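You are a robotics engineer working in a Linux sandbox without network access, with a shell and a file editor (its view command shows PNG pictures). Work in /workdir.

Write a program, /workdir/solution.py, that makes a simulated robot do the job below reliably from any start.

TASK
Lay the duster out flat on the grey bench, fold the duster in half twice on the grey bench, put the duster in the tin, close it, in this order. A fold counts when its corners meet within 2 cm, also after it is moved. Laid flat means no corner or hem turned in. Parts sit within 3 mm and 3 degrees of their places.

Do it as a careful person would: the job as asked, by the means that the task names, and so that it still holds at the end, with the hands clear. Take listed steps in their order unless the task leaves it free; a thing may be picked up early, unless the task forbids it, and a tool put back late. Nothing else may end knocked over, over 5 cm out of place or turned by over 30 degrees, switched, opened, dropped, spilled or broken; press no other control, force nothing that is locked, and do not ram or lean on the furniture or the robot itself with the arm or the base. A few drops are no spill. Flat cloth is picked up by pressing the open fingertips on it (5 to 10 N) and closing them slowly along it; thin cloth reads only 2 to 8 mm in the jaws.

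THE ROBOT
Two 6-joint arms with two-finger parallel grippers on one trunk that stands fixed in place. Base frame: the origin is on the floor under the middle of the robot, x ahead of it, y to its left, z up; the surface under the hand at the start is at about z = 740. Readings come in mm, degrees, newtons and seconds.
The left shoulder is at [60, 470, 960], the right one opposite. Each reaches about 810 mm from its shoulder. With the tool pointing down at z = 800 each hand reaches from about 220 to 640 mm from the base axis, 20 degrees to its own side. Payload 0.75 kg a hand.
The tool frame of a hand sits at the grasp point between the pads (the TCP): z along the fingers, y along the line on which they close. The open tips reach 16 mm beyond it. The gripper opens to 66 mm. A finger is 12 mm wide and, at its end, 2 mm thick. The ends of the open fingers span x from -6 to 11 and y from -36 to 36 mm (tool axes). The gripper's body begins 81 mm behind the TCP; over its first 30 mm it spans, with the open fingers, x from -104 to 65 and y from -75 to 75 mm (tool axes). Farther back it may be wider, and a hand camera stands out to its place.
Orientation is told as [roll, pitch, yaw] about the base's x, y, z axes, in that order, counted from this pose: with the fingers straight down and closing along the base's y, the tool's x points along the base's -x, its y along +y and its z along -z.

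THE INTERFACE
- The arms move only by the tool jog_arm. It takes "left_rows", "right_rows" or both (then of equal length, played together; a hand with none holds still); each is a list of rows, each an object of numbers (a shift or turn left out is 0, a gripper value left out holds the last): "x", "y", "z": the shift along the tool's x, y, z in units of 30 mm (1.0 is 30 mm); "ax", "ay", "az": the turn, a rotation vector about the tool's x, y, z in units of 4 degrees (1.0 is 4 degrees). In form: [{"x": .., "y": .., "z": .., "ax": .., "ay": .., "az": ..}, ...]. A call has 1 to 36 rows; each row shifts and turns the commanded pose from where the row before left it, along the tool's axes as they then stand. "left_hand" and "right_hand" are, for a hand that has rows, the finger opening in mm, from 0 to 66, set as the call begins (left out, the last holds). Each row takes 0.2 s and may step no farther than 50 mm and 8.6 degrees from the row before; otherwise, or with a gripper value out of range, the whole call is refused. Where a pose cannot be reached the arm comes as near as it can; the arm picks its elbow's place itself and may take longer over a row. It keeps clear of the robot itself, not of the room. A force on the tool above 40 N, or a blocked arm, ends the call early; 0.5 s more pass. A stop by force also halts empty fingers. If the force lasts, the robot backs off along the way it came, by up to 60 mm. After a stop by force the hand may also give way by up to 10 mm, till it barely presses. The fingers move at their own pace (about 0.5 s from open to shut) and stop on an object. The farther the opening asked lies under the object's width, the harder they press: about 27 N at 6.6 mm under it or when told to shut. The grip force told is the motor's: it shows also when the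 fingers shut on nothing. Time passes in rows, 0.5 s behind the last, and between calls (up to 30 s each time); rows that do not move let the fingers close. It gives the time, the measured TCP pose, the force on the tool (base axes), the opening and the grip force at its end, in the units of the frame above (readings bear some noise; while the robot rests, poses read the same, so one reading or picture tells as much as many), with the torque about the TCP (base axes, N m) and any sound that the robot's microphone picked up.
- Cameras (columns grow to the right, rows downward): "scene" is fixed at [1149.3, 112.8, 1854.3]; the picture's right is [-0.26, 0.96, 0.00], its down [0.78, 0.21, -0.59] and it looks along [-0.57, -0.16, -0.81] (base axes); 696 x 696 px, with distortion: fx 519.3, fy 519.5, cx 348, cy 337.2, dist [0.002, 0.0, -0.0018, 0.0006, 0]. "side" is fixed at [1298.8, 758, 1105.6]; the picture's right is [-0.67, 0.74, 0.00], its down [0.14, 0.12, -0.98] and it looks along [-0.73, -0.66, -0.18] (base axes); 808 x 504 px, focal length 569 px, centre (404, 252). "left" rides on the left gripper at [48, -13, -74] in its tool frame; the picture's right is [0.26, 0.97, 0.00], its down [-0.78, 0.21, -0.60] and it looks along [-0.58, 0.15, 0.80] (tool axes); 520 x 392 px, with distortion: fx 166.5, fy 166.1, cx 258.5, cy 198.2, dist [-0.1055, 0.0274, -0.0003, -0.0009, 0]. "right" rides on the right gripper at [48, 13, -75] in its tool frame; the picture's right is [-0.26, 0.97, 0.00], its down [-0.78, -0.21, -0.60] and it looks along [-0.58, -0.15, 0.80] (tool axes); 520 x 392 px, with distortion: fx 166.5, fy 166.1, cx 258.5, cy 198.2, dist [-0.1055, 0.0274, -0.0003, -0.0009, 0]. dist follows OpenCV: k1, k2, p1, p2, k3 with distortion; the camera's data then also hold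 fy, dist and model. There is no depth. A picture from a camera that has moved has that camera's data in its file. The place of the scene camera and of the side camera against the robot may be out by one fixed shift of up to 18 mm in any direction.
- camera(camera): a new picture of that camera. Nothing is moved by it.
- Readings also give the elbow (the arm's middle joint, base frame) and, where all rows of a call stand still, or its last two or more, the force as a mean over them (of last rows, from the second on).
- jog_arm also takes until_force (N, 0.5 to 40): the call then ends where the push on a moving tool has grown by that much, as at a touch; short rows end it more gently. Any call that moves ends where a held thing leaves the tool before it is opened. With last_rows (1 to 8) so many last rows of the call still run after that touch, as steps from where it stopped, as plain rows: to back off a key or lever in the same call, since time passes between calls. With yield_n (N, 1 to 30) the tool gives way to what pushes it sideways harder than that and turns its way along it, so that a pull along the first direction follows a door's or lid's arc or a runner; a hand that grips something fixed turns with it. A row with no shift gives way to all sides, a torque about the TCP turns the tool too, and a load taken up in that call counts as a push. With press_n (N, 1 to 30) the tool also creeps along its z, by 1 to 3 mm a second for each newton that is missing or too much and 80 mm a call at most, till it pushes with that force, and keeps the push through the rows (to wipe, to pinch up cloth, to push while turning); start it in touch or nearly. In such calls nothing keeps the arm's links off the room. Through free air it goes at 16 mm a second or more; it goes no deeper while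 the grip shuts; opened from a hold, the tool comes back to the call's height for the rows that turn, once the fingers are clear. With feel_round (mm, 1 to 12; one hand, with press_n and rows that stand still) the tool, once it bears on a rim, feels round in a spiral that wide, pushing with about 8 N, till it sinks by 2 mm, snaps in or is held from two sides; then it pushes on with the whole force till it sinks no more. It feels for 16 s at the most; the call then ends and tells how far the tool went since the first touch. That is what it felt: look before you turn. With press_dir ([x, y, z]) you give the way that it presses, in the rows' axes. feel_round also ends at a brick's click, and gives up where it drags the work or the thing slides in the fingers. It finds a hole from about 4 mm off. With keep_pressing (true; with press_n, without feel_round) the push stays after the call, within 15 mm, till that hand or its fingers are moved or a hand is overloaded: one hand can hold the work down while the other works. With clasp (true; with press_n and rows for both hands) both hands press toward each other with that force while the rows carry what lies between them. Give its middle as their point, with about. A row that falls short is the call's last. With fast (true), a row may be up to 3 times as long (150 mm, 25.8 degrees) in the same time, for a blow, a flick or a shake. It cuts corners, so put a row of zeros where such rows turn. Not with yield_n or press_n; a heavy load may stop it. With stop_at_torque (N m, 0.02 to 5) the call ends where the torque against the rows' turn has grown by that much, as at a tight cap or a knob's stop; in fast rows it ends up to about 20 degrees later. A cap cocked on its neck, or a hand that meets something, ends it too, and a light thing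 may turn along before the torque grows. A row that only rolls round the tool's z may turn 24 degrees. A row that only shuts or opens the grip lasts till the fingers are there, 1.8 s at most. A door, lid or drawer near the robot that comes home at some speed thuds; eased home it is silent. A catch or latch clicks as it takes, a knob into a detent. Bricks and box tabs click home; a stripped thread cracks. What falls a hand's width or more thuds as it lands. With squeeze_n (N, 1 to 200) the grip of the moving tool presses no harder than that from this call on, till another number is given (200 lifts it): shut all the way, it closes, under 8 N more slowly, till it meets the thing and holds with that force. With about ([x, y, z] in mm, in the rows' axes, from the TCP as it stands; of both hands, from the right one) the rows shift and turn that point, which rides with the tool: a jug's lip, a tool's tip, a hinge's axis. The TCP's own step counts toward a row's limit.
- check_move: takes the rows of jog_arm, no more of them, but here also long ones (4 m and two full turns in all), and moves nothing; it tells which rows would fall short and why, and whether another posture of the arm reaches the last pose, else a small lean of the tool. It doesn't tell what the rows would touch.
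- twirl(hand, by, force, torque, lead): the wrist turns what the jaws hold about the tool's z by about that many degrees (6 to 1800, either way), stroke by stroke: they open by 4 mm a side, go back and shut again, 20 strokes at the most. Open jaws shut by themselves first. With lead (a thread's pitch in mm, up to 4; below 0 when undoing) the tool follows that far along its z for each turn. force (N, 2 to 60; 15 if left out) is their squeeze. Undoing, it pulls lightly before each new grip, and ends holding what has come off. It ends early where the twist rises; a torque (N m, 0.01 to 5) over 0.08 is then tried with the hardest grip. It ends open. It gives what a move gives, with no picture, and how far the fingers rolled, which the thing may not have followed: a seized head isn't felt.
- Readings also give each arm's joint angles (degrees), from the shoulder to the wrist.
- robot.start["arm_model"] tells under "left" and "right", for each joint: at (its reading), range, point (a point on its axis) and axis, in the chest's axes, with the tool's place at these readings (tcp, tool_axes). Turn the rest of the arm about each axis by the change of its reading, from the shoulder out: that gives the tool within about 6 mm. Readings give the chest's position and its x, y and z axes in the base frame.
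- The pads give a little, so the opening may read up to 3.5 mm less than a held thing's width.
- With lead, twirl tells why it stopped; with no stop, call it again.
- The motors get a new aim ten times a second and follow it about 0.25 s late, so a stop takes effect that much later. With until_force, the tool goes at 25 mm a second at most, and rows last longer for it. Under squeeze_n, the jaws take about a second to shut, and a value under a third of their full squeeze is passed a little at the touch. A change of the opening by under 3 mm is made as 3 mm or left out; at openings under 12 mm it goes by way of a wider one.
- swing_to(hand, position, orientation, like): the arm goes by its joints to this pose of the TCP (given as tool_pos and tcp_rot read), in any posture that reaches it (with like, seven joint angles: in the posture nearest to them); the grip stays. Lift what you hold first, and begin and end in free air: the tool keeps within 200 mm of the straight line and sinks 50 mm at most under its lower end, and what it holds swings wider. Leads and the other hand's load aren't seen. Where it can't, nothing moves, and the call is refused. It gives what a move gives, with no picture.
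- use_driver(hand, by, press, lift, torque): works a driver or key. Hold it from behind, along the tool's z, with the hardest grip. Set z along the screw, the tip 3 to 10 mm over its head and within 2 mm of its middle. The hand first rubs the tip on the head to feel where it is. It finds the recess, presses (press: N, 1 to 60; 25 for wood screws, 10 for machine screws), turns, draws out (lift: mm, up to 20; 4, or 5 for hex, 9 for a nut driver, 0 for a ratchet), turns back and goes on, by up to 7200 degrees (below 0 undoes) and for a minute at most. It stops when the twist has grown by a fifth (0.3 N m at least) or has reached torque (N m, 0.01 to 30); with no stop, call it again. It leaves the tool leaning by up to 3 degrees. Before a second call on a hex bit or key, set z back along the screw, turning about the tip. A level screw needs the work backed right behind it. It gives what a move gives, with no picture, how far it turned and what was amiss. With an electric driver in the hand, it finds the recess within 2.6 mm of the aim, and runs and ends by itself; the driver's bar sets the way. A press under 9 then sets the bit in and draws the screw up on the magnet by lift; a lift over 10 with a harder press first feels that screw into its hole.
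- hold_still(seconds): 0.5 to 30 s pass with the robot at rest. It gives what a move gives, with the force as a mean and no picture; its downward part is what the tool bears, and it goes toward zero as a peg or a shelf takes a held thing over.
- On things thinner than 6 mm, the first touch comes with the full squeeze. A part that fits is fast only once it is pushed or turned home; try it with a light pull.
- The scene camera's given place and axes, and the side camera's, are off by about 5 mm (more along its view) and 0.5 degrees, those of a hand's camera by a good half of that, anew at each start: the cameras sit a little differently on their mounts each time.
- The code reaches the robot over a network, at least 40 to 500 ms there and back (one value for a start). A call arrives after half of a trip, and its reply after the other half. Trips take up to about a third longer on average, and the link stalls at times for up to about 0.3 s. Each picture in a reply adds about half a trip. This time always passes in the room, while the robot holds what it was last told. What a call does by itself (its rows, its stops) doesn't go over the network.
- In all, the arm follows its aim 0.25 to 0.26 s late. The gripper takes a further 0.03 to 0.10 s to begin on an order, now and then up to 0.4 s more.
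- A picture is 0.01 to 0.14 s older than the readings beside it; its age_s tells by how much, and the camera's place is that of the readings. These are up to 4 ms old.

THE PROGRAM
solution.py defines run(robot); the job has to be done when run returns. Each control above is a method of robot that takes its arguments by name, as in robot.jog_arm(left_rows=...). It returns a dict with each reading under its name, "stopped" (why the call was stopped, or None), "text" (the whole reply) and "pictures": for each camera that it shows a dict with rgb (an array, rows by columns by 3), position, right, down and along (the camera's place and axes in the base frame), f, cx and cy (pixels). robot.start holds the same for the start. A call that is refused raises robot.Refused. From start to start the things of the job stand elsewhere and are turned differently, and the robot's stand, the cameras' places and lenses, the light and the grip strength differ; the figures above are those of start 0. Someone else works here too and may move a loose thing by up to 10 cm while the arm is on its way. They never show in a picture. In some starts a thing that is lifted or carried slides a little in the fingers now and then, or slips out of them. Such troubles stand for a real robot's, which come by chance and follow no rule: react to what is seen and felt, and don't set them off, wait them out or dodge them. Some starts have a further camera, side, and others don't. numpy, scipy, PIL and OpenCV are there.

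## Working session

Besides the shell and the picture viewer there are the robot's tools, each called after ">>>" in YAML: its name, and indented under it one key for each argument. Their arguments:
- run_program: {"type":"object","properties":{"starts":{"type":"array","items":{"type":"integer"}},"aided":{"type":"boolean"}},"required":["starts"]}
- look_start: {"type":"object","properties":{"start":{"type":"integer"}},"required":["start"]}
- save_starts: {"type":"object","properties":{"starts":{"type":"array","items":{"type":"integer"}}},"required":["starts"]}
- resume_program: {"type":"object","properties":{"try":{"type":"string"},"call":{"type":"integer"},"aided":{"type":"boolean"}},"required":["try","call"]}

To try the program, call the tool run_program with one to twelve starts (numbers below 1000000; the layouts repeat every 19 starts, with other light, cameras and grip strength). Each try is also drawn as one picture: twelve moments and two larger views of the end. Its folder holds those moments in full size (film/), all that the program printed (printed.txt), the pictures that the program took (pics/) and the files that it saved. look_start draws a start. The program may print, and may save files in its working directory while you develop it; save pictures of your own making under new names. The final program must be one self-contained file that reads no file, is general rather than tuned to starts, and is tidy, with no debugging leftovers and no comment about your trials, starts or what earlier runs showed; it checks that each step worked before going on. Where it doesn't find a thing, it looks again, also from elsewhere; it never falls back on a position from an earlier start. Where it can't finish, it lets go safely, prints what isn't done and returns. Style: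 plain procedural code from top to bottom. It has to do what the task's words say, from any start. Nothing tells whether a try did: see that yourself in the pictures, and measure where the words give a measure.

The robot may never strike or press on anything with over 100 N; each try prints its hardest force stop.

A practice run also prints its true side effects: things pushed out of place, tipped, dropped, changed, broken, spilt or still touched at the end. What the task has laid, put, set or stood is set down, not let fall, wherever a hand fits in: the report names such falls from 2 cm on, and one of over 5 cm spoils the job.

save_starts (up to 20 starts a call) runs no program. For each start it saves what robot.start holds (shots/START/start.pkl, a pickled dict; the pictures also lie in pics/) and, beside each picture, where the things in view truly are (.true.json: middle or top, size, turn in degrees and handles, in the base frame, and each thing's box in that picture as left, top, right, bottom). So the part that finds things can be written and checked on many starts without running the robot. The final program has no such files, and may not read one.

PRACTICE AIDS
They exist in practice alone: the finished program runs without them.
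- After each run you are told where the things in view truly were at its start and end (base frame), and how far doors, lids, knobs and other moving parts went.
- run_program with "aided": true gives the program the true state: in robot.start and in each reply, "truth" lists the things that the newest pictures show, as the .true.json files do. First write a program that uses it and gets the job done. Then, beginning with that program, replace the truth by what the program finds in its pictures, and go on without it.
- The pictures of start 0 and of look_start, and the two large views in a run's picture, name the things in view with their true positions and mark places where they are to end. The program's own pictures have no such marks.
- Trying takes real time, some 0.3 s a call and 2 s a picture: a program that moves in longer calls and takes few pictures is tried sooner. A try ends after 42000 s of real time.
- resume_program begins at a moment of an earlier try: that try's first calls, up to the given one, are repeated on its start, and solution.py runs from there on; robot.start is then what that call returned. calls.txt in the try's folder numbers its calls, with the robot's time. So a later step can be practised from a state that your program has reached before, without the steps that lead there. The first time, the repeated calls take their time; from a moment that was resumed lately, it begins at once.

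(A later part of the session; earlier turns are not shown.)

```bash
cd /workdir; sed -n 1,520p solution.py
```

```text
"""Lays the duster flat, folds it twice, puts it in the tin and closes the tin.

Lengths are in mm and angles in degrees, in the robot's base frame. A pose is a pair
(place of the fingertips' middle, tool axes as columns).
"""
import itertools
import math
from types import SimpleNamespace

import cv2
import numpy as np
from scipy.ndimage import gaussian_filter1d
from scipy.spatial.transform import Rotation
from scipy.special import expit

HANDS = ("left", "right")
SIDE = {"left": 1.0, "right": -1.0}
JOINTS = [0, 1, 3, 4, 5, 6]
UP = np.array([0.0, 0.0, 1.0])
DOWN_POSE = np.diag([-1.0, 1.0, -1.0])
TIP = np.array([3.0, 0.0, 16.0])            # the middle between the fingertips, in tool axes
OPEN = 66.0
PATIENCE = 4000.0                           # seconds after which no new attempt is begun

BENCH_Z = 740.0
BENCH_HALF = (342.0, 592.0)
LID_HALF, LID_TOP, LID_PLATE = 87.0, 6.0, 1.0
TIN_HALF, TIN_INSIDE, TIN_HEIGHT, TIN_FLOOR = 85.0, 82.0, 43.5, 4.0
DUSTER = 245.0

FINGER_EDGES = (((6.5, 33.0, 16.0), (0.5, 33.0, 16.0), (0, -1, 0)),        # tool axes: from, to, outward
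                ((-1.7, 33.0, 13.0), (-5.9, 33.0, -9.0), (-1, -0.5, 0)),
                ((8.9, 37.0, 13.0), (13.1, 44.0, -6.0), (1, 0, 0.3)))

S = SimpleNamespace()           # all that the program knows about the robot and the room


class Trouble(Exception):
    """The job cannot be carried on."""


class OutOfReach(Trouble):
    """A move was not begun because the arm does not reach one of its poses."""


# ---------------------------------------------------------------- geometry

def unit(v):
    v = np.asarray(v, float)
    return v / (np.linalg.norm(v, axis=-1, keepdims=True) + 1e-12)


def norm(v):
    return float(np.linalg.norm(v))


def wrap(angle, period=360.0):
    return (angle + period / 2) % period - period / 2


def heading(v):
    return math.degrees(math.atan2(v[1], v[0]))


def toward(angle):
    return np.array([math.cos(math.radians(angle)), math.sin(math.radians(angle))])


def across(v):
    """The vector turned a quarter turn to the left, seen from above."""
    return np.array([-v[1], v[0]])


def above(xy, height):
    return np.array([xy[0], xy[1], BENCH_Z + height])


def turn(vector):
    return cv2.Rodrigues(np.radians(np.asarray(vector, float)))[0]


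def turn_between(a, b):
    """The rotation vector that takes axes a to axes b."""
    return Rotation.from_matrix(b @ a.T).as_rotvec(degrees=True)


def grip_axes(yaw, lean=0.0, roll=0.0):
    """Tool axes with the camera looking toward yaw and the tips leaning that way by lean."""
    return turn([0, 0, yaw]) @ turn([0, -lean, 0]) @ turn([roll, 0, 0]) @ DOWN_POSE


def shifted(pose, by):
    return pose[0] + np.asarray(by, float), pose[1]


def turned(pose, by):
    return pose[0], turn(by) @ pose[1]


def tilted(pose, way, angle):
    """The pose with the hand's body swung about the fingertips toward the heading way."""
    return turned(pose, np.r_[across(toward(way)), 0.0] * angle)


def between(a, b, share):
    return a[0] + share * (b[0] - a[0]), turn(share * turn_between(a[1], b[1])) @ a[1]


def carried(pose, start, end):
    """The hand's pose when the thing that it holds has gone from one (x, y, yaw) to another."""
    spin = turn([0.0, 0.0, end[2] - start[2]])
    return spin @ (pose[0] - np.r_[start[:2], 0.0]) + np.r_[end[:2], 0.0], spin @ pose[1]


# ---------------------------------------------------------------- the arms' kinematics

def load_arm(hand, start):
    model, chest = start["arm_model"][hand], np.array(start["chest position"], float)
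    u, _, vt = np.linalg.svd(np.array(model["tool_axes"], float).T)
    arm = SimpleNamespace(
        at=np.array(model["at"], float)[JOINTS], limits=np.array(model["range"], float)[JOINTS],
        points=np.array(model["point"], float)[JOINTS] + chest,
        axes=unit(np.array(model["axis"], float)[JOINTS]),
        tcp=np.array(model["tcp"], float) + chest, tool=u @ vt,
        offset=np.zeros(6), mount_error=np.zeros(6))
    picture = start["pictures"][hand]
    arm.mount = (arm.tool.T @ (picture["position"] - arm.tcp), arm.tool.T @ camera_axes(picture).T)
    return arm


def forward(arm, q):
    """TCP, tool axes and their change with each joint (mm and degrees a degree)."""
    rot, shift, axes, points = np.eye(3), np.zeros(3), [], []
    for axis, point, angle in zip(arm.axes, arm.points, q - arm.at):
        axes.append(rot @ axis)
        points.append(rot @ point + shift)
        step = turn(axis * angle)
        shift, rot = shift + rot @ (point - step @ point), rot @ step
    tcp = rot @ arm.tcp + shift
    rates = np.vstack([np.radians(np.cross(axes, tcp - np.array(points))).T, np.array(axes).T])
    return tcp, rot @ arm.tool, rates


def inverse(arm, tcp, axes):
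    """Joint angles, elbow up, for a TCP pose; None where the arm does not reach it."""
    shoulder, elbow, wrist = arm.points[1], arm.points[2], arm.points[4]
    upper, fore = norm(elbow - shoulder), norm(wrist - elbow)

    def outline(reach):
        span = norm(reach)
        rise = math.asin(reach[2] / span) + math.acos((upper**2 + span**2 - fore**2) / (2 * upper * span))
        bend = math.acos((upper**2 + fore**2 - span**2) / (2 * upper * fore))
        return np.array([heading(reach) * arm.axes[0][2], -math.degrees(rise), -math.degrees(bend)])

    reach = tcp - axes @ arm.tool.T @ (arm.tcp - wrist) - shoulder
    if not 100 < norm(reach) < upper + fore - 1:
        return None
    q = arm.at.copy()
    q[:3] += outline(reach) - outline(wrist - shoulder)
    q[3:] = 0.0, 90.0, 0.0
    _, now, rates = forward(arm, q)
    along, sideways, pointing = rates[3:, 3], rates[3:, 4], axes[:, 2]
    q[4] = math.degrees(math.acos(np.clip(pointing @ along * np.sign(along @ reach), -1, 1)))
    flat = unit(pointing - along * (pointing @ along))
    q[3] = math.degrees(math.atan2(np.cross(now[:, 2], flat) @ along, now[:, 2] @ flat))
    _, now, rates = forward(arm, q)
    q[5] = turn_between(now, axes) @ rates[3:, 5]
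    for _ in range(2):
        place, now, rates = forward(arm, q)
        q += np.linalg.lstsq(rates, np.r_[tcp - place, turn_between(now, axes)], rcond=1e-4)[0]
    return q


def joints_for(hand, pose, margin=3.0):
    """The joint readings at which the fingertips truly are at the pose, or None."""
    arm = S.arm[hand]
    q = inverse(arm, pose[0] - pose[1] @ TIP, pose[1])
    if q is None:
        return None
    q = q - arm.offset
    inside = (q > arm.limits[:, 0] + margin) & (q < arm.limits[:, 1] - margin)
    return q if inside.all() and q[4] > 12 and abs(q[3]) < 125 else None


def pose_at(hand, q):
    """Where the fingertips truly are at these joint readings."""
    tcp, axes, _ = forward(S.arm[hand], q + S.arm[hand].offset)
    return tcp + axes @ TIP, axes


# ---------------------------------------------------------------- cameras

def camera_axes(picture):
    u, _, vt = np.linalg.svd(np.array([picture["right"], picture["down"], picture["along"]], float))
    return u @ vt


def make_view(name, picture):
    """A picture with its colours scaled so that the bench is white, and its camera."""
    rgb = picture["rgb"].astype(np.float32)
    soft = cv2.GaussianBlur(rgb, (0, 0), 2).reshape(-1, 3)[::5]
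    low, high = soft.min(1), soft.max(1)
    grey = (low > 80) & (high < 1.35 * low) & (soft[:, 1] > 0.94 * soft[:, 0])
    white = np.median(soft[grey], 0) if grey.sum() > 200 else np.full(3, 180.0)
    view = SimpleNamespace(
        name=name, image=rgb / white.astype(np.float32), q=None,
        told=(np.array(picture["position"], float), camera_axes(picture).T),
        focal=np.array([picture["f"], picture.get("fy", picture["f"])], float),
        middle=np.array([picture["cx"], picture["cy"]], float),
        dist=np.array(picture.get("dist", np.zeros(5)), float))
    if name in HANDS:
        place, axes = S.arm[name].mount
        tool = view.told[1] @ axes.T
        view.q = inverse(S.arm[name], view.told[0] - tool @ place, tool)
    place_camera(view)
    return view


def place_camera(view, play=0.0):
    """Sets the view's true place and axes from the calibration."""
    if view.name in HANDS:
        arm = S.arm[view.name]
        tcp, tool, rates = forward(arm, view.q + arm.offset + play)
        view.place = tcp + tool @ (arm.mount[0] + arm.mount_error[:3])
        view.axes = tool @ turn(arm.mount_error[3:]) @ arm.mount[1]
        view.tcp, view.tool = tcp, tool
        view.rates = np.vstack([rates[:3] + np.radians(np.cross(rates[3:].T, view.place - tcp)).T, rates[3:]])
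    else:
        view.place = view.told[0] + S.scene_error[:3]
        view.axes = turn(S.scene_error[3:]) @ view.told[1]


def project(view, points):
    local = (np.asarray(points, float) - view.place) @ view.axes
    depth = np.maximum(local[..., 2], 1e-3)
    x, y = np.clip(local[..., 0] / depth, -4, 4), np.clip(local[..., 1] / depth, -4, 4)
    k1, k2, p1, p2, k3 = view.dist
    r2 = x * x + y * y
    gain = 1 + r2 * (k1 + r2 * (k2 + r2 * k3))
    bent = [x * gain + 2 * p1 * x * y + p2 * (r2 + 2 * x * x), y * gain + 2 * p2 * x * y + p1 * (r2 + 2 * y * y)]
    return np.stack(bent, -1) * view.focal + view.middle


def sample(image, pixels):
    pixels = pixels.astype(np.float32)
    return cv2.remap(image, pixels[..., 0], pixels[..., 1], cv2.INTER_LINEAR)


def plan_view(view, low, high, height, step):
    """The picture as seen from above on a level plane: rows run along x, columns along y."""
    x, y = np.meshgrid(np.arange(low[0], high[0], step), np.arange(low[1], high[1], step), indexing="ij")
    return sample(view.image, project(view, np.stack([x, y, np.full(x.shape, BENCH_Z + height)], -1)))


def is_grey(c, least=0.55):
    return (c.min(-1) > least) & (c.max(-1) < 1.25 * c.min(-1))


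def is_blue(c):
    return (c[..., 2] > 1.5 * c[..., 0]) & (c[..., 1] > 1.12 * c[..., 0]) & (c[..., 2] > 0.3)


def is_dark(c):
    return c.max(-1) < 0.36


def is_purple(c):
    return (c[..., 0] > 1.08 * c[..., 1] + 0.01) & (c[..., 2] > 1.3 * c[..., 1] + 0.03)


# ---------------------------------------------------------------- finding the bench, the lid and the tin

def square_corners(thing, half):
    a, b = half * toward(thing[2]), half * toward(thing[2] + 90)
    return thing[:2] + np.array([a + b, b - a, -a - b, a - b])


def bench_limits(margin=0.0):
    reach = np.array(BENCH_HALF) - margin
    return S.things["bench"][:2] - reach, S.things["bench"][:2] + reach


def find_bench(view):
    """The bench's (x, y, yaw): the place where grey lies inside its outline and none outside."""
    step, low = 4.0, np.array([0.0, -900.0])
    plan = plan_view(view, low, (1100.0, 900.0), 0.0, step)
    other = is_blue(plan) | (is_dark(plan) & (plan.max(-1) > 0))
    evidence = is_grey(plan, 0.7).astype(np.float32) - other
    inside = np.full([int(2 * half / step) - 10 for half in BENCH_HALF], 0.03, np.float32)
    shape = np.pad(np.pad(inside, 5, constant_values=1), 5, constant_values=-1)
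    match = cv2.matchTemplate(evidence.astype(np.float32), shape, cv2.TM_CCORR)
    best = np.array(np.unravel_index(match.argmax(), match.shape))
    return np.r_[low + step * (best + (np.array(shape.shape) - 1) / 2), 0.0]


def match_polygons(evidence, polygons, step):
    """For each place, the mean evidence inside the polygons (mm round it) less that in a band round them."""
    radius = int(190 / step)
    mask = np.zeros((2 * radius + 1,) * 2, np.uint8)
    for polygon in polygons:
        cv2.fillPoly(mask, [np.round((polygon[:, ::-1] / step + radius) * 16).astype(np.int32)], 1, shift=4)
    band = cv2.dilate(mask, np.ones((7, 7), np.uint8)) - mask
    shape = (mask / mask.sum() - band / band.sum()).astype(np.float32)
    return cv2.matchTemplate(np.pad(evidence.astype(np.float32), radius), shape, cv2.TM_CCORR)


def best_square(match_at, low, step):
    """Score and (x, y, yaw) of the best match over all turns of a square."""
    best = -np.inf, None
    for yaw in np.arange(-45.0, 45.0, 3.0):
        match = match_at(yaw)
        if match.max() > best[0]:
            best = match.max(), np.r_[low + step * np.array(np.unravel_index(match.argmax(), match.shape)), yaw]
    return best


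def find_lid(view, height=LID_TOP):
    low, high = bench_limits(5.0)
    blue = is_blue(plan_view(view, low, high, height, 3.0))
    score, lid = best_square(
        lambda yaw: match_polygons(blue, [square_corners(np.array([0, 0, yaw]), LID_HALF)], 3.0), low, 3.0)
    return lid if score > 0.5 else None


def find_tin(view):
    """Looks for the tin's sharp rim and its four walls, which are darker than the bench."""
    low, high = bench_limits(5.0)
    plan = plan_view(view, low, high, TIN_HEIGHT, 3.0)
    light = plan.mean(-1)
    other = cv2.dilate((is_blue(plan) | is_purple(plan) | (plan.max(-1) < 0.27)).astype(np.uint8), np.ones((3, 3)))
    shade = np.clip(1 - light / cv2.dilate(cv2.blur(light, (3, 3)), np.ones((25, 25))).clip(0.5), 0, 0.5)
    sharp = np.clip(cv2.morphologyEx(light, cv2.MORPH_GRADIENT, np.ones((3, 3))), 0, 0.25)
    shade, sharp = np.where(other, 0.05, shade), np.where(other, 0.03, sharp)
    score, tin = 0.0, (low + high) / 2
    for _ in range(2):
        lean = (view.place[:2] - tin[:2]) * TIN_HEIGHT / (view.place[2] - BENCH_Z)

        def match_at(yaw):
            rim = square_corners(np.array([0, 0, yaw]), TIN_INSIDE + 2)
            edges = [rim[[i - 1, i]] for i in range(4)]
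            walls = [np.vstack([edge, edge[::-1] + lean]) for edge in edges]
            return match_polygons(shade, walls, 3.0) + 2 * match_polygons(sharp, edges, 3.0)

        score, tin = best_square(match_at, low, 3.0)
    return tin if score > 0.15 else None


def outline_points(name, thing, view, lift=0.0):
    """Points on the thing's straight edges as the view sees them, and their outward directions."""
    halves = {"bench": BENCH_HALF, "lid": (LID_HALF,) * 2, "tin": (TIN_INSIDE,) * 2}[name]
    points, normals = [], []
    for k in range(4):
        out, length = toward(thing[2] + 90 * k), halves[(k + 1) % 2] - 13
        middle = thing[:2] + halves[k % 2] * out
        facing = (view.place[:2] - middle) @ out / (view.place[2] - BENCH_Z - lift)
        if facing > {"bench": np.inf, "lid": 0.3, "tin": -0.2}[name]:
            continue
        height = {"bench": 0.0, "lid": LID_TOP - LID_PLATE * (facing > 0), "tin": TIN_HEIGHT}[name] + lift
        for along in np.linspace(-length, length, 40 if name == "bench" else 20):
            points.append(above(middle + along * across(out), height))
            normals.append(np.r_[out, 0.0])
    points, normals = np.reshape(points, (-1, 3)), np.reshape(normals, (-1, 3))
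    return points, np.cross(UP, normals), normals


def finger_points(view):
    """Points on the outline of the open fingertips, with the edges' and the outward directions."""
    points, tangents, normals = [], [], []
    for side in (1.0, -1.0):
        for start, end, out in FINGER_EDGES:
            start, end, out = (np.array(v) * [1, side, 1] for v in (start, end, out))
            for share in np.linspace(0, 1, 6):
                points.append(start + share * (end - start))
                tangents.append(unit(end - start))
                normals.append(out)
    return view.tcp + np.array(points) @ view.tool.T, np.array(tangents) @ view.tool.T, np.array(normals) @ view.tool.T


def edge_misses(view, name, points, tangents, normals, reach):
    """Seeks each edge point within reach pixels. Gives the points found, by how many pixels
    the model lies outside them, and how that changes as a point moves."""
    if not len(points):
        return points, np.zeros(0), points
    at = project(view, points)
    along = unit(project(view, points + tangents) - at)
    out = along[:, ::-1] * [1, -1]
    out *= np.sign(((project(view, points + normals) - at) * out).sum(1))[:, None]
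    gap = 5 if view.name == "scene" or name == "finger" else 7
    steps = np.arange(-2 * reach - gap, 2 * reach + gap + 1) / 2
    line = at[:, None] + steps[None, :, None] * out[:, None]
    profile = sum(sample(view.image, line + side * along[:, None]) for side in (-1.0, 0.0, 1.0)) / 3
    slope = 2 * gaussian_filter1d(profile[..., 0], 1.5, axis=1, order=1)[:, gap:-gap]
    inner, outer = profile[:, :-2 * gap], profile[:, 2 * gap:]
    if name == "bench":
        slope, fits = -slope, is_grey(inner) & is_blue(outer)
        if view.name == "scene":
            fits |= is_grey(inner) & (outer.min(-1) < 0.45) & (normals[:, :1] > -0.5)
    elif name == "lid":
        fits = is_blue(inner) & is_grey(outer, 0.45)
    elif name == "tin":
        fits = is_grey(outer) & (inner.max(-1) > 0.27) & ~is_blue(inner)
    else:
        fits = is_dark(inner) & (outer.min(-1) > 0.55)
    rows = np.arange(len(points))
    best = np.clip((slope * fits).argmax(1), 1, slope.shape[1] - 2)
    before, peak, after = slope[rows, best - 1], slope[rows, best], slope[rows, best + 1]
    found = fits[rows, best] & (peak > 0.03) & (peak >= before) & (peak >= after)
    found &= unit(points - view.place) @ view.axes[:, 2] > 0.45
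    misses = -(steps[gap:-gap][best] + 0.25 * (before - after) / np.minimum(before - 2 * peak + after, -1e-6))
    rates = np.stack([((project(view, points + 0.1 * e) - at) * out).sum(1) * 10 for e in np.eye(3)], 1)
    return points[found], misses[found], rates[found]


def thing_rates(thing, points, rates):
    """How edge misses change with the thing's x, y and yaw."""
    return np.c_[rates[:, :2], np.radians(np.cross(points - above(thing, 0), rates)[:, 2])]


def fit_thing(name, thing, view, lift=0.0, loose=False):
    """Refines a thing's (x, y, yaw) on its edges; if loose, its height and slant too. Gives it with the number of
    edge points that agree and with how much higher than told its four corners are."""
    x = np.r_[thing, 0.0, 0.0, 0.0]
    firmness = np.array([0.01, 0.01, 0.05] + [0.02 if loose else 1e6] * 3)
    for reach in (12, 12, 8, 5, 3, 2):
        points, tangents, normals = outline_points(name, x[:3], view, lift)
        points[:, 2] += x[3] + (points[:, :2] - x[:2]) @ x[4:] / LID_HALF
        points, misses, rates = edge_misses(view, name, points, tangents, normals, reach)
        rows = np.c_[thing_rates(x, points, rates), rates[:, 2], rates[:, 2:] * (points[:, :2] - x[:2]) / LID_HALF]
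        weights = 1 / (1 + (misses / max(0.6, reach / 3)) ** 2)
        x -= np.linalg.solve(np.diag(firmness) + rows.T @ (rows * weights[:, None]), rows.T @ (weights * misses))
    return x[:3], int((abs(misses) < 1.2).sum()), x[3] + (square_corners(x, LID_HALF) - x[:2]) @ x[4:] / LID_HALF


def adjust(views):
    """Fits the arms' joint offsets, all cameras' places and the three things to the edges in the views.
    Gives for each camera the share of its edge points that agree."""
    spreads = {"scene": [14, 14, 14, 0.5, 0.5, 0.5]}
    spreads.update({(view.name, name): [0.2] for view in views for name in list(S.things) + ["finger"]})
    spreads.update({name: [60, 60, 10] for name in S.things})
    spreads.update({hand: [0.7, 0.8, 1.0, 2.5, 2.5, 3, 2.5, 2.5, 3, 0.3, 0.3, 0.3] for hand in HANDS})
    spreads.update({i: [0.07, 0.1, 0.1, 0.25, 0.2, 0.15] for i in range(len(views))})
    ends = np.cumsum([len(s) for s in spreads.values()])
    part = {key: slice(end - len(spreads[key]), end) for key, end in zip(spreads, ends)}
    firmness = 1 / np.concatenate(list(spreads.values())) ** 2
    first, x = {name: thing.copy() for name, thing in S.things.items()}, np.zeros(ends[-1])
    for reach in (30, 30, 24, 18, 12, 8, 6, 4, 3, 3, 2, 2, 0):
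        S.scene_error = x[part["scene"]].copy()
        for hand in HANDS:
            S.arm[hand].offset, S.arm[hand].mount_error = np.split(x[part[hand]].copy(), 2)
        S.things = {name: first[name] + x[part[name]] for name in first}
        normal, pull, agree = np.diag(firmness), -firmness * x, {}
        for i, view in enumerate(views):
            place_camera(view, x[part[i]])
            on_hand = view.name in HANDS
            for name in list(S.things) + ["finger"] * on_hand:
                model = finger_points(view) if name == "finger" else outline_points(name, S.things[name], view)
                span = max(3, reach if on_hand else reach // 4)
                points, misses, rates = edge_misses(view, name, *model, min(span, 10) if name == "finger" else span)
                if len(points) < 5:
                    continue
                rows = np.zeros((len(points), len(x)))
                camera = -np.c_[rates, np.radians(np.cross(points - view.place, rates))]
                blur = part[view.name, name].start
                rows[:, blur], misses = 1.0, misses + x[blur]
                if on_hand:
                    rows[:, part[view.name]][:, 6:] = np.c_[camera[:, :3] @ view.tool, camera[:, 3:] @ view.tool]
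                else:
                    rows[:, part["scene"]] = camera
                if name != "finger":
                    rows[:, part[name]] = thing_rates(S.things[name], points, rates)
                    agree.setdefault(view.name, []).extend(abs(misses) < 1.0)
                    if on_hand:
                        rows[:, part[view.name]][:, :6] = rows[:, part[i]] = camera @ view.rates
                weights = 1 / (1 + (misses / max(0.5, span / 3)) ** 2)
                normal += rows.T @ (rows * weights[:, None])
                pull -= rows.T @ (weights * misses)
        x += np.linalg.solve(normal, pull)
    return {name: float(np.mean(good)) for name, good in agree.items()}


# ---------------------------------------------------------------- moving the arms

SAG = np.array([0.0, 0.27, 0.2, 0.6, 0.0, -0.35])       # a joint's reading less its command, without friction
STICK = np.array([0.25, 0.5, 0.42, 0.17, 0.17, 0.25])   # how far a joint trails its command


def take(reply):
    """Stores the readings of a reply."""
    S.reply = reply
    for hand in HANDS:
        arm = S.arm[hand]
        axes = Rotation.from_euler("xyz", reply[hand + "_tcp_rot"], degrees=True).as_matrix() @ DOWN_POSE
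        q = inverse(arm, np.array(reply[hand + "_tool_pos"], float), axes)
        arm.q = np.array(reply[hand + "_joint angles"], float)[JOINTS] if q is None else q
        arm.gap, arm.squeeze = reply[hand + "_finger_gap"], reply[hand + "_grip_force"]
        arm.force = np.array(reply.get(hand + "_mean force") or reply[hand + "_wrist_force"], float)
        arm.moment = np.array(reply[hand + "_moment"], float)
    return reply


def pose_of(hand):
    return pose_at(hand, S.arm[hand].q)


def rows_between(a, b, step, spin):
    return max(1, math.ceil(norm(b[0] - a[0]) / step), math.ceil(norm(turn_between(a[1], b[1])) / spin))


def row_from(a, b):
    shift, spin = a[1].T @ (b[0] - a[0]) / 30, a[1].T @ turn_between(a[1], b[1]) / 4
    return dict(zip(("x", "y", "z", "ax", "ay", "az"), map(float, np.r_[shift, spin])))


def joint_leg(hand, q, goal, count):
    """Joint readings along the straight line to a pose or, where that leaves the reach, by the joints."""
    end, start = joints_for(hand, goal, 0.0), pose_at(hand, q)
    if end is None:
        raise OutOfReach(f"the {hand} hand cannot reach {np.round(goal[0])}")
    leg = [joints_for(hand, between(start, goal, i / count), 0.0) for i in range(1, count)] + [end]
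    if any(point is None for point in leg):
```

```bash
cd /workdir; sed -n 520,960p solution.py
```

```text
    if any(point is None for point in leg):
        return [q + (end - q) * (i + 1) / count for i in range(count)]
    return leg


def plan_rows(tracks, pace):
    """Rows that take the arms along their joint readings, each joint led by as much as it trails."""
    rows = {hand: [] for hand in tracks}
    for points in zip(*tracks.values()):
        steps = {}
        for hand, q in zip(tracks, points):
            arm = S.arm[hand]
            last = forward(arm, arm.planned - SAG + STICK * arm.lead)
            arm.planned, arm.lead = q, np.clip(arm.lead + (q - arm.planned) / 0.08, -1, 1)
            steps[hand] = last, forward(arm, q - SAG + STICK * arm.lead)
        count = max(rows_between(*step, pace * 48.0, pace * 8.3) for step in steps.values())
        for hand, step in steps.items():
            rows[hand] += [row_from(between(*step, i / count), between(*step, (i + 1) / count)) for i in range(count)]
    return rows


def aim_of(hand):
    return pose_at(hand, S.arm[hand].planned)


def move(paths, step=30.0, grips=None, touching=False, **options):
    """Moves hands together through their lists of poses, step mm to a row. Gives why it was stopped, or None.
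    Unless a hand is touching something, its next move starts from where it has got to."""
    paths = {hand: [aim_of(hand)] + (path if isinstance(path, list) else [path]) for hand, path in paths.items()}
    tracks, pace = {hand: [S.arm[hand].planned] for hand in paths}, 3.0 if options.get("fast") else 1.0
    for k in range(1, max(map(len, paths.values()))):
        legs = {hand: (path[min(k, len(path)) - 1], path[min(k, len(path) - 1)]) for hand, path in paths.items()}
        count = max(rows_between(*leg, step, pace * 6.5) for leg in legs.values())
        for hand, leg in legs.items():
            tracks[hand] += joint_leg(hand, tracks[hand][-1], leg[1], count)
    rows = plan_rows({hand: track[1:] for hand, track in tracks.items()}, pace)
    options.update({hand + "_hand": float(gap) for hand, gap in (grips or {}).items()})
    stopped = None
    for first in range(0, max(map(len, rows.values())), 36):
        if not stopped:
            part = {hand + "_rows": rows[hand][first:first + 36] for hand in rows}
            stopped = take(S.robot.jog_arm(**part, **options))["stopped"]
    for hand in paths:
        if stopped or not touching:
            S.arm[hand].planned = S.arm[hand].q
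    return stopped


def still(hands, count=1, grips=None, **options):
    """Rows that do not move: for the fingers, for pressing and for a steady force reading."""
    options.update({hand + "_hand": float(gap) for hand, gap in (grips or {}).items()})
    return take(S.robot.jog_arm(**{hand + "_rows": [{}] * count for hand in hands}, **options))


def settle(goals, within=1.5, tries=3):
    """Corrects what the soft joints leave over."""
    for _ in range(tries):
        off = {hand: goal for hand, goal in goals.items() if norm(pose_of(hand)[0] - goal[0]) > within}
        if not off:
            break
        move(off)


def look(camera):
    return make_view(camera, S.robot.camera(camera=camera)["pictures"][camera])


def within_reach(hand, pose):
    """The pose or, if the arm does not reach it, the nearest one on the way to the parking place."""
    for share in np.arange(0.0, 1.0, 0.04):
        if joints_for(hand, between(pose, parked(hand), share), 2.0) is not None:
            return between(pose, parked(hand), share)
    return parked(hand)


def raised(hand, by):
    return within_reach(hand, shifted(aim_of(hand), by * UP))


def begin(robot):
    S.robot, S.scene_error, S.chance = robot, np.zeros(6), np.random.default_rng(0)
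    S.arm = {hand: load_arm(hand, robot.start) for hand in HANDS}
    take(robot.start)
    for arm in S.arm.values():
        arm.planned, arm.lead = arm.q, np.zeros(6)


def parked(hand):
    return above((300.0, 330.0 * SIDE[hand]), 260.0), grip_axes(-30.0 * SIDE[hand])


def park(hands=HANDS):
    """Takes the hands up and out of the scene camera's view of the work."""
    away = [hand for hand in hands if norm(aim_of(hand)[0] - parked(hand)[0]) > 25]
    if away:
        move({hand: [raised(hand, max(0.0, BENCH_Z + 100 - aim_of(hand)[0][2])), parked(hand)] for hand in away}, 40.0)


def survey():
    """Pictures in which to seek a thing: from the scene camera, then with the hands parked, then from the hands."""
    yield look("scene")
    park()
    yield look("scene")
    for y, yaw in ((330.0, 0.0), (170.0, 0.0), (400.0, 60.0)):
        move({hand: (above((350.0, SIDE[hand] * y), 260.0), grip_axes(SIDE[hand] * yaw)) for hand in HANDS}, 40.0)
        yield from map(look, HANDS)
    park()


def notice(name, view, lift=0.0):
    """Seeks the lid or the tin in a picture and takes note of its place. Tells whether it was found."""
    found = find_lid(view, LID_TOP + lift) if name == "lid" else find_tin(view)
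    if found is not None:
        S.things[name] = fit_thing(name, found, view, lift)[0]
    return found is not None


def locate(name, lift=0.0):
    if not any(notice(name, view, lift) for view in survey()):
        raise Trouble(f"the {name} is not to be seen")


def see_closely(hand, name, lift=0.0):
    """Refines the thing's place with the hand's camera. Gives how much higher than told its four corners are,
    or None if it is not where it was thought to be."""
    thing, agree, heights = fit_thing(name, S.things[name], look(hand), lift, loose=True)
    if agree < 22 or norm((thing - S.things[name])[:2]) > 20 or abs(heights).max() > 14:
        return None
    S.things[name] = thing
    return heights


def calibrate():
    """Looks at the lid, the tin and the bench from several postures and fits the arms and cameras to them.
    Tells whether the pictures agree with the result."""
    views = [look("scene")] + [make_view(hand, S.robot.start["pictures"][hand]) for hand in HANDS]
    S.things = {"bench": find_bench(views[0])}
    locate("lid")
    locate("tin")
    for dx, dy, height, yaw, lean in ((0, 0, 195, 0, 0), (0, -60, 145, 85, 0), (20, -40, 145, 0, 25), (0, 40, 125, -90, 0),
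                                      (-20, 60, 145, -130, 0), (-60, -120, 145, -30, 10)):
        goals = {}
        for hand, name in zip(HANDS, ("lid", "tin")):
            x, y = np.clip(S.things[name][0], 280.0, 470.0) + dx, max(SIDE[hand] * S.things[name][1], 260.0) + dy
            goals[hand] = within_reach(hand, (above((x, SIDE[hand] * y), height), grip_axes(SIDE[hand] * yaw, lean)))
        move({hand: [goal, goal] for hand, goal in goals.items()}, 38.0, {hand: OPEN for hand in HANDS})
        views += [look(hand) for hand in HANDS]
    agree = adjust(views)
    return all(share > 0.6 for share in agree.values())


# ---------------------------------------------------------------- seeing the duster

CORNER_WEIGHTS = (-0.087, -0.29, 5.4, 0.019, -1.39, -5.6)


def cloth_mask(plan, dimmest):
    """Where the plan shows the duster, out to the middle of its blurred edge, at no less than a share of its usual brightness."""
    sure = is_purple(plan)
    if not sure.any():
        return sure
    tint = plan[..., 0] + plan[..., 2] - 2 * plan[..., 1]
    edge = (cv2.dilate(sure.astype(np.uint8), np.ones((11, 11))) > 0) & (plan[..., 0] > plan[..., 1])
    return (sure | edge & (tint > 0.42 * np.median(tint[sure]))) & (plan[..., 2] > dimmest * np.median(plan[sure, 2]))


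def footprint(view, low, high, height=1.5, dimmest=0.0):
    """The duster's outline as points 1 mm apart, anticlockwise, and for each how bright it is just outside:
    about 1 on bare bench, less in the shadow of a raised fold, and dark where the robot hides the hem."""
    plan = plan_view(view, low, high, height, 1.0)
    mask = cv2.morphologyEx(cloth_mask(plan, dimmest).astype(np.uint8), cv2.MORPH_CLOSE, np.ones((7, 7)))
    mask = cv2.morphologyEx(mask, cv2.MORPH_OPEN, np.ones((3, 3)))
    contours = cv2.findContours(mask, cv2.RETR_EXTERNAL, cv2.CHAIN_APPROX_NONE)[0]
    if not contours or max(map(cv2.contourArea, contours)) < 400:
        return None, None
    points = gaussian_filter1d(low + max(contours, key=cv2.contourArea)[:, 0, ::-1], 1.0, axis=0, mode="wrap")
    run = np.r_[0, np.cumsum(np.linalg.norm(np.diff(points, axis=0), axis=1))]
    outline = np.stack([np.interp(np.arange(0, run[-1], 1.0), run, points[:, k]) for k in (0, 1)], -1)
    outward = unit(np.roll(outline, 4, 0) - np.roll(outline, -4, 0))[:, ::-1] * [-1, 1]
    beside = np.array([outline + gap * outward - low for gap in (3.0, 6.0)])
    return outline, sample(plan.max(-1), beside[..., ::-1]).min(0)


def line_through(points):
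    """Middle, direction (first to last) and scatter of a row of points."""
    middle = points.mean(0)
    direction = np.linalg.svd(points - middle, full_matrices=False)[2][0]
    direction = direction * np.sign(direction @ (points[-1] - points[0]))
    return middle, direction, float(np.std((points - middle) @ across(direction)))


def crossing(first, second):
    """Where two lines meet."""
    (p, u, _), (q, v, _) = first, second
    return p + u * ((q - p) @ across(v)) / (u @ across(v) + 1e-9)


def find_corners(outline, light, eye):
    """The outline's pointed places, best first. Merit is the log of the odds that one is a corner of the duster and
    no fold's tip: it is sharp, casts no shadow, lies far out and does not rise away from the eye."""
    count, corners = len(outline), []
    back, ahead = unit(np.roll(outline, 14, 0) - outline), unit(np.roll(outline, -14, 0) - outline)
    bend = wrap(np.degrees(np.arctan2(ahead[:, 1], ahead[:, 0]) - np.arctan2(-back[:, 1], -back[:, 0])))
    for i in np.flatnonzero(bend > 35):
        around = np.arange(i - 12, i + 13) % count
        if bend[i] < bend[around].max():
            continue
        lines = []
        for way in (1, -1):
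            points, run = outline[(i + way * np.arange(5, 55)) % count], 14
            while run < 50 and line_through(points[:run + 6])[2] < 0.45 + 0.004 * run:
                run += 6
            lines.append(line_through(points[:run]))
        u, v = lines[0][1], lines[1][1]
        angle = wrap(heading(v) - heading(u))
        if not 20 < angle < 140:
            continue
        place = crossing(*lines)
        blunt = float(np.linalg.norm(outline - place, axis=1).min())
        place, inward = place if blunt < 5 else outline[i], unit(u + v)
        cues = [max(0.0, angle - 90), min(blunt, 10.0), light[around].min(),
                norm(place - outline.mean(0)), inward @ unit(eye[:2] - place), 1.0]
        merit = float(np.dot(cues, CORNER_WEIGHTS))
        corners.append(SimpleNamespace(place=place, inward=inward, angle=angle, index=i, merit=merit, stale=False))
    return sorted(corners, key=lambda corner: -corner.merit)


def area_of(outline):
    return cv2.contourArea(outline.astype(np.float32))


def tips_of(outline):
    """The four points of the outline that span the largest quadrilateral, anticlockwise."""
    hull = cv2.convexHull(outline.astype(np.float32))[:, 0].astype(float)
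    hull = hull[np.argsort([heading(point - hull.mean(0)) for point in hull])]
    best = 0.0, None
    for i, first in enumerate(hull):
        for j in range(i + 2, len(hull)):
            sides = (hull - first) @ across(hull[j] - first)
            if np.ptp(sides) > best[0]:
                best = np.ptp(sides), [i, sides.argmin(), j, sides.argmax()]
    return hull[best[1]]


def sharpened(outline, tip):
    """Where the hems beside this tip of the outline would meet if its corner lay flat."""
    index = np.linalg.norm(outline - tip, axis=1).argmin()
    place = crossing(*(line_through(outline[(index + way * np.arange(30, 70)) % len(outline)]) for way in (1, -1)))
    return place if norm(place - tip) < 27 and norm(place - outline.mean(0)) > norm(tip - outline.mean(0)) else tip


def square_through(tips):
    """(x, y, yaw) of the square that fits four points best; its corners are in the points' order."""
    middle = tips.mean(0)
    spokes = sum(complex(*(tip - middle)) * (-1j) ** k for k, tip in enumerate(tips))
    return np.r_[middle, math.degrees(np.angle(spokes)) - 45.0]


def fit_box(points, box):
    """Fits a rectangle (x, y, yaw, length along yaw, width) to outline points."""
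    first, box = np.array(box, float), np.array(box, float)
    for reach in (30.0, 20.0, 12.0, 8.0, 5.0):
        normal, pull = 0.01 * np.eye(5), 0.01 * (first - box)
        for k in range(4):
            out = toward(box[2] + 90 * k)
            depth, along = (points - box[:2]) @ out - box[3 + k % 2] / 2, (points - box[:2]) @ across(out)
            near = (abs(depth) < reach) & (abs(along) < box[4 - k % 2] / 2 - 8)
            rows = np.tile(np.r_[out, 0.0, 0.5 * (k % 2 == 0), 0.5 * (k % 2)], (near.sum(), 1))
            rows[:, 2] = -np.radians(along[near])
            weights = 1 / (1 + (3 * depth[near] / reach) ** 2)
            normal += rows.T @ (rows * weights[:, None])
            pull += rows.T @ (weights * depth[near])
        box += np.linalg.solve(normal, pull)
    return box


def box_round(outline, yaw=0.0):
    """The rectangle that fits the outline, counted from the side nearest to yaw, and how far the two stray apart."""
    middle, size, angle = cv2.minAreaRect(outline.astype(np.float32))
    quarters = round((yaw - angle) / 90)
    box = fit_box(outline, np.r_[middle, angle + 90 * quarters, size[::-1] if quarters % 2 else size])
    axes = np.array([toward(box[2]), toward(box[2] + 90)])
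    local = (outline - box[:2]) @ axes.T
    corners = box[3:] / 2 * np.array([(1, 1), (1, -1), (-1, 1), (-1, -1)])
    blunt = np.linalg.norm(local[:, None] - corners, axis=2).min(0)
    return box, float(max(blunt.max(), abs((abs(local) - box[3:] / 2).max(1)).max()))


def is_sized(box, length, width, within):
    return abs(box[3] - length) < within and abs(box[4] - width) < within


def see_box(view, box, least=0.6):
    """The duster's rectangle as a hand's own camera shows it, or None where too little of its outline lies on one."""
    reach = max(box[3:]) * 0.75 + 110
    outline, light = footprint(view, box[:2] - reach, box[:2] + reach)
    if outline is None or (light > 0.45).sum() < 100:
        return None
    found = fit_box(outline[light > 0.45], box)
    local = (outline[light > 0.45] - found[:2]) @ np.array([toward(found[2]), toward(found[2] + 90)]).T
    on_rim = np.mean(abs((abs(local) - found[3:] / 2).max(1)) < 8)
    return found if on_rim > least and norm(found[:2] - box[:2]) < 30 else None


def see_duster():
    """Parks the hands and gives the duster's outline and its corners. Takes note if the tin or the lid has been moved."""
    park()
    for view in survey():
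        if view.name == "scene":
            notice("tin", view)
            notice("lid", view)
        outline, light = footprint(view, *bench_limits(-30.0))
        if outline is not None:
            park()
            return outline, find_corners(outline, light, view.place)
    raise Trouble("the duster is not to be seen")


# ---------------------------------------------------------------- room for the hands, and pinching cloth

HAND_BALLS = np.array([(0, 0, -50, 36), (0, 45, -112, 36), (0, -45, -112, 36), (-76, 0, -125, 36), (-36, 0, -115, 32),
                       (40, 0, -95, 26), (0, 0, -165, 45), (0, 0, -215, 45)], float)   # tool axes from the tips, radius
DECK_X, DECK_Z = 186.0, 836.0           # the front and the top of the robot's own deck
APART = 14.0                            # the least room between the two hands
SPAN = 56.0                             # the opening at which cloth is pinched
HOLDS = 1.2                             # the least opening that tells of cloth in the jaws
FOUR_LAYERS = (2.7, 7.0)                # the openings that tell of four layers
GENTLE = 2.2                            # the opening that holds four layers lightly and two not at all


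def balls(pose):
    return pose[0] + HAND_BALLS[:, :3] @ pose[1].T


def hand_gap(a, b):
    """The room between two hands at these poses."""
    radii = HAND_BALLS[:, 3]
    return float((np.linalg.norm(balls(a)[:, None] - balls(b)[None], axis=2) - radii[:, None] - radii[None]).min())


def outside_square(thing, half, points):
    """How far points lie outside a square, seen from above."""
    offsets = np.asarray(points, float)[..., :2] - thing[:2]
    over = np.abs(np.stack([offsets @ toward(thing[2]), offsets @ toward(thing[2] + 90)], -1)) - half
    return np.linalg.norm(np.maximum(over, 0), axis=-1)


def has_room(hand, pose, things=("lid", "tin")):
    """Whether the arm reaches the pose with the hand clear of the deck, the bench and the things."""
    centres, radii = balls(pose), HAND_BALLS[:, 3]
    room = [np.hypot(np.maximum(centres[:, 0] - DECK_X, 0), np.maximum(centres[:, 2] - DECK_Z, 0)) - radii,
            (centres[:, 2] - BENCH_Z - 10 - radii)[1:]]
    tips = pose[0] + np.outer([-33.0, 0.0, 33.0], pose[1][:, 1])
    centres, radii = np.vstack([centres, tips]), np.r_[radii, 6.0, 6.0, 6.0]
    for name, half, top in (("tin", TIN_HALF, TIN_HEIGHT), ("lid", LID_HALF, LID_TOP), ("lid", 15.0, 35.0)):
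        if name in things:
            over = np.maximum(centres[:, 2] - BENCH_Z - top, 0)
            room.append(np.hypot(outside_square(S.things[name], half, centres), over) - radii - 6)
    return min(map(min, room)) > 0 and joints_for(hand, pose, 6.0) is not None


def yaw_for(hand, yaw):
    """The same yaw, counted so that the wrist can turn between any two of them."""
    return wrap(yaw + 45 * SIDE[hand]) - 45 * SIDE[hand]


def pinch_choices(hand, xy, closing):
    """The ways in which a hand can pinch at xy, its fingers closing along that heading: (cost, yaw, lean)."""
    choices = []
    for yaw in (yaw_for(hand, closing + 90), yaw_for(hand, closing - 90)):
        for lean in (0.0, 12.0, -12.0, 24.0, -24.0, 34.0):
            pose = above(xy, 0.0), grip_axes(yaw, lean)
            if has_room(hand, pose) and has_room(hand, shifted(pose, 110 * UP)):
                choices.append((abs(lean) / 40 + abs(yaw + 45 * SIDE[hand]) / 200, yaw, lean))
    return choices


def pressing(hands, force):
    """The options that make hands press straight down."""
    way = unit(np.mean([aim_of(hand)[1].T @ -UP for hand in hands], 0))
    return dict(press_n=force, press_dir=[float(v) for v in way])


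def touch_down(poses, force, grips=None, within=8.0, ways_up=None):
    """Sets the fingertips down at these poses and presses. The soft joints let them land a little too far from the
    shoulder, which is allowed for; where they still land beside, they are set down once more."""
    aims = {hand: shifted(pose, -3.0 * unit((pose[0] - S.arm[hand].points[1]) * [1, 1, 0])) for hand, pose in poses.items()}
    up = ways_up or {hand: UP for hand in poses}
    for last in (False, True):
        low = {hand: shifted(aim, 9 * up[hand]) for hand, aim in aims.items()}
        move({hand: [shifted(aim, 35 * up[hand]), low[hand]] for hand, aim in aims.items()}, 20.0, grips)
        settle(low, 2.0, 2)
        move({hand: shifted(aim, 2 * up[hand]) for hand, aim in aims.items()}, 3.0, touching=True)
        still(aims, 6, **pressing(aims, force))
        misses = {hand: (pose_of(hand)[0] - poses[hand][0]) * [1, 1, 0] for hand in aims}
        aims = {hand: shifted(aims[hand], -0.7 * miss) for hand, miss in misses.items() if norm(miss) > within}
        if last or not aims or any(joints_for(hand, aim, 0.5) is None for hand, aim in aims.items()):
            return
        move({hand: raised(hand, 25.0) for hand in aims}, 15.0)


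def level(hands, force):
    """Rolls the pressing hands, by small steps, till both fingertips bear alike, as the torque tells."""
    for _ in range(6):
        uneven = {hand: float(S.arm[hand].moment @ aim_of(hand)[1][:, 0]) for hand in hands}
        rows = {hand: [{"ax": float(np.clip(0.5 * moment, -0.2, 0.2))}, {}] for hand, moment in uneven.items() if abs(moment) > 0.13}
        if not rows:
            return
        take(S.robot.jog_arm(**{hand + "_rows": rows[hand] for hand in rows}, **pressing(rows, force)))


def holds(hand):
    return HOLDS < S.arm[hand].gap < 15 and S.arm[hand].squeeze > 2.0


def gather(hands, force, hold):
    """Closes the pressing fingertips slowly along the cloth, to the opening hold, and lifts them a little."""
    for gap in (45.0, 34.0, 24.0, 15.0, 7.0):
        still(hands, 1, {hand: gap for hand in hands}, **pressing(hands, force))
    move({hand: [shifted(aim_of(hand), rise * UP) for rise in (0.3, 0.6, 16.0)] for hand in hands}, 6.0, {hand: hold for hand in hands})


def pinch(poses, force=8.0, tries=2, within=8.0):
    """Presses the open fingertips on the cloth and closes them along it. Tells whether all hands hold some."""
    empty = dict(poses)
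    for _ in range(tries):
        touch_down(empty, force, {hand: SPAN for hand in empty}, within)
        level(empty, force)
        gather(empty, force, 0.0)
        empty = {hand: pose for hand, pose in poses.items() if not holds(hand)}
        if not empty:
            return True
    return False


def let_go(hands):
    """Opens the fingers and draws them up off the cloth."""
    still(hands, 2, {hand: OPEN for hand in hands})
    move({hand: [raised(hand, 45.0), raised(hand, 100.0)] for hand in hands}, 20.0)
```

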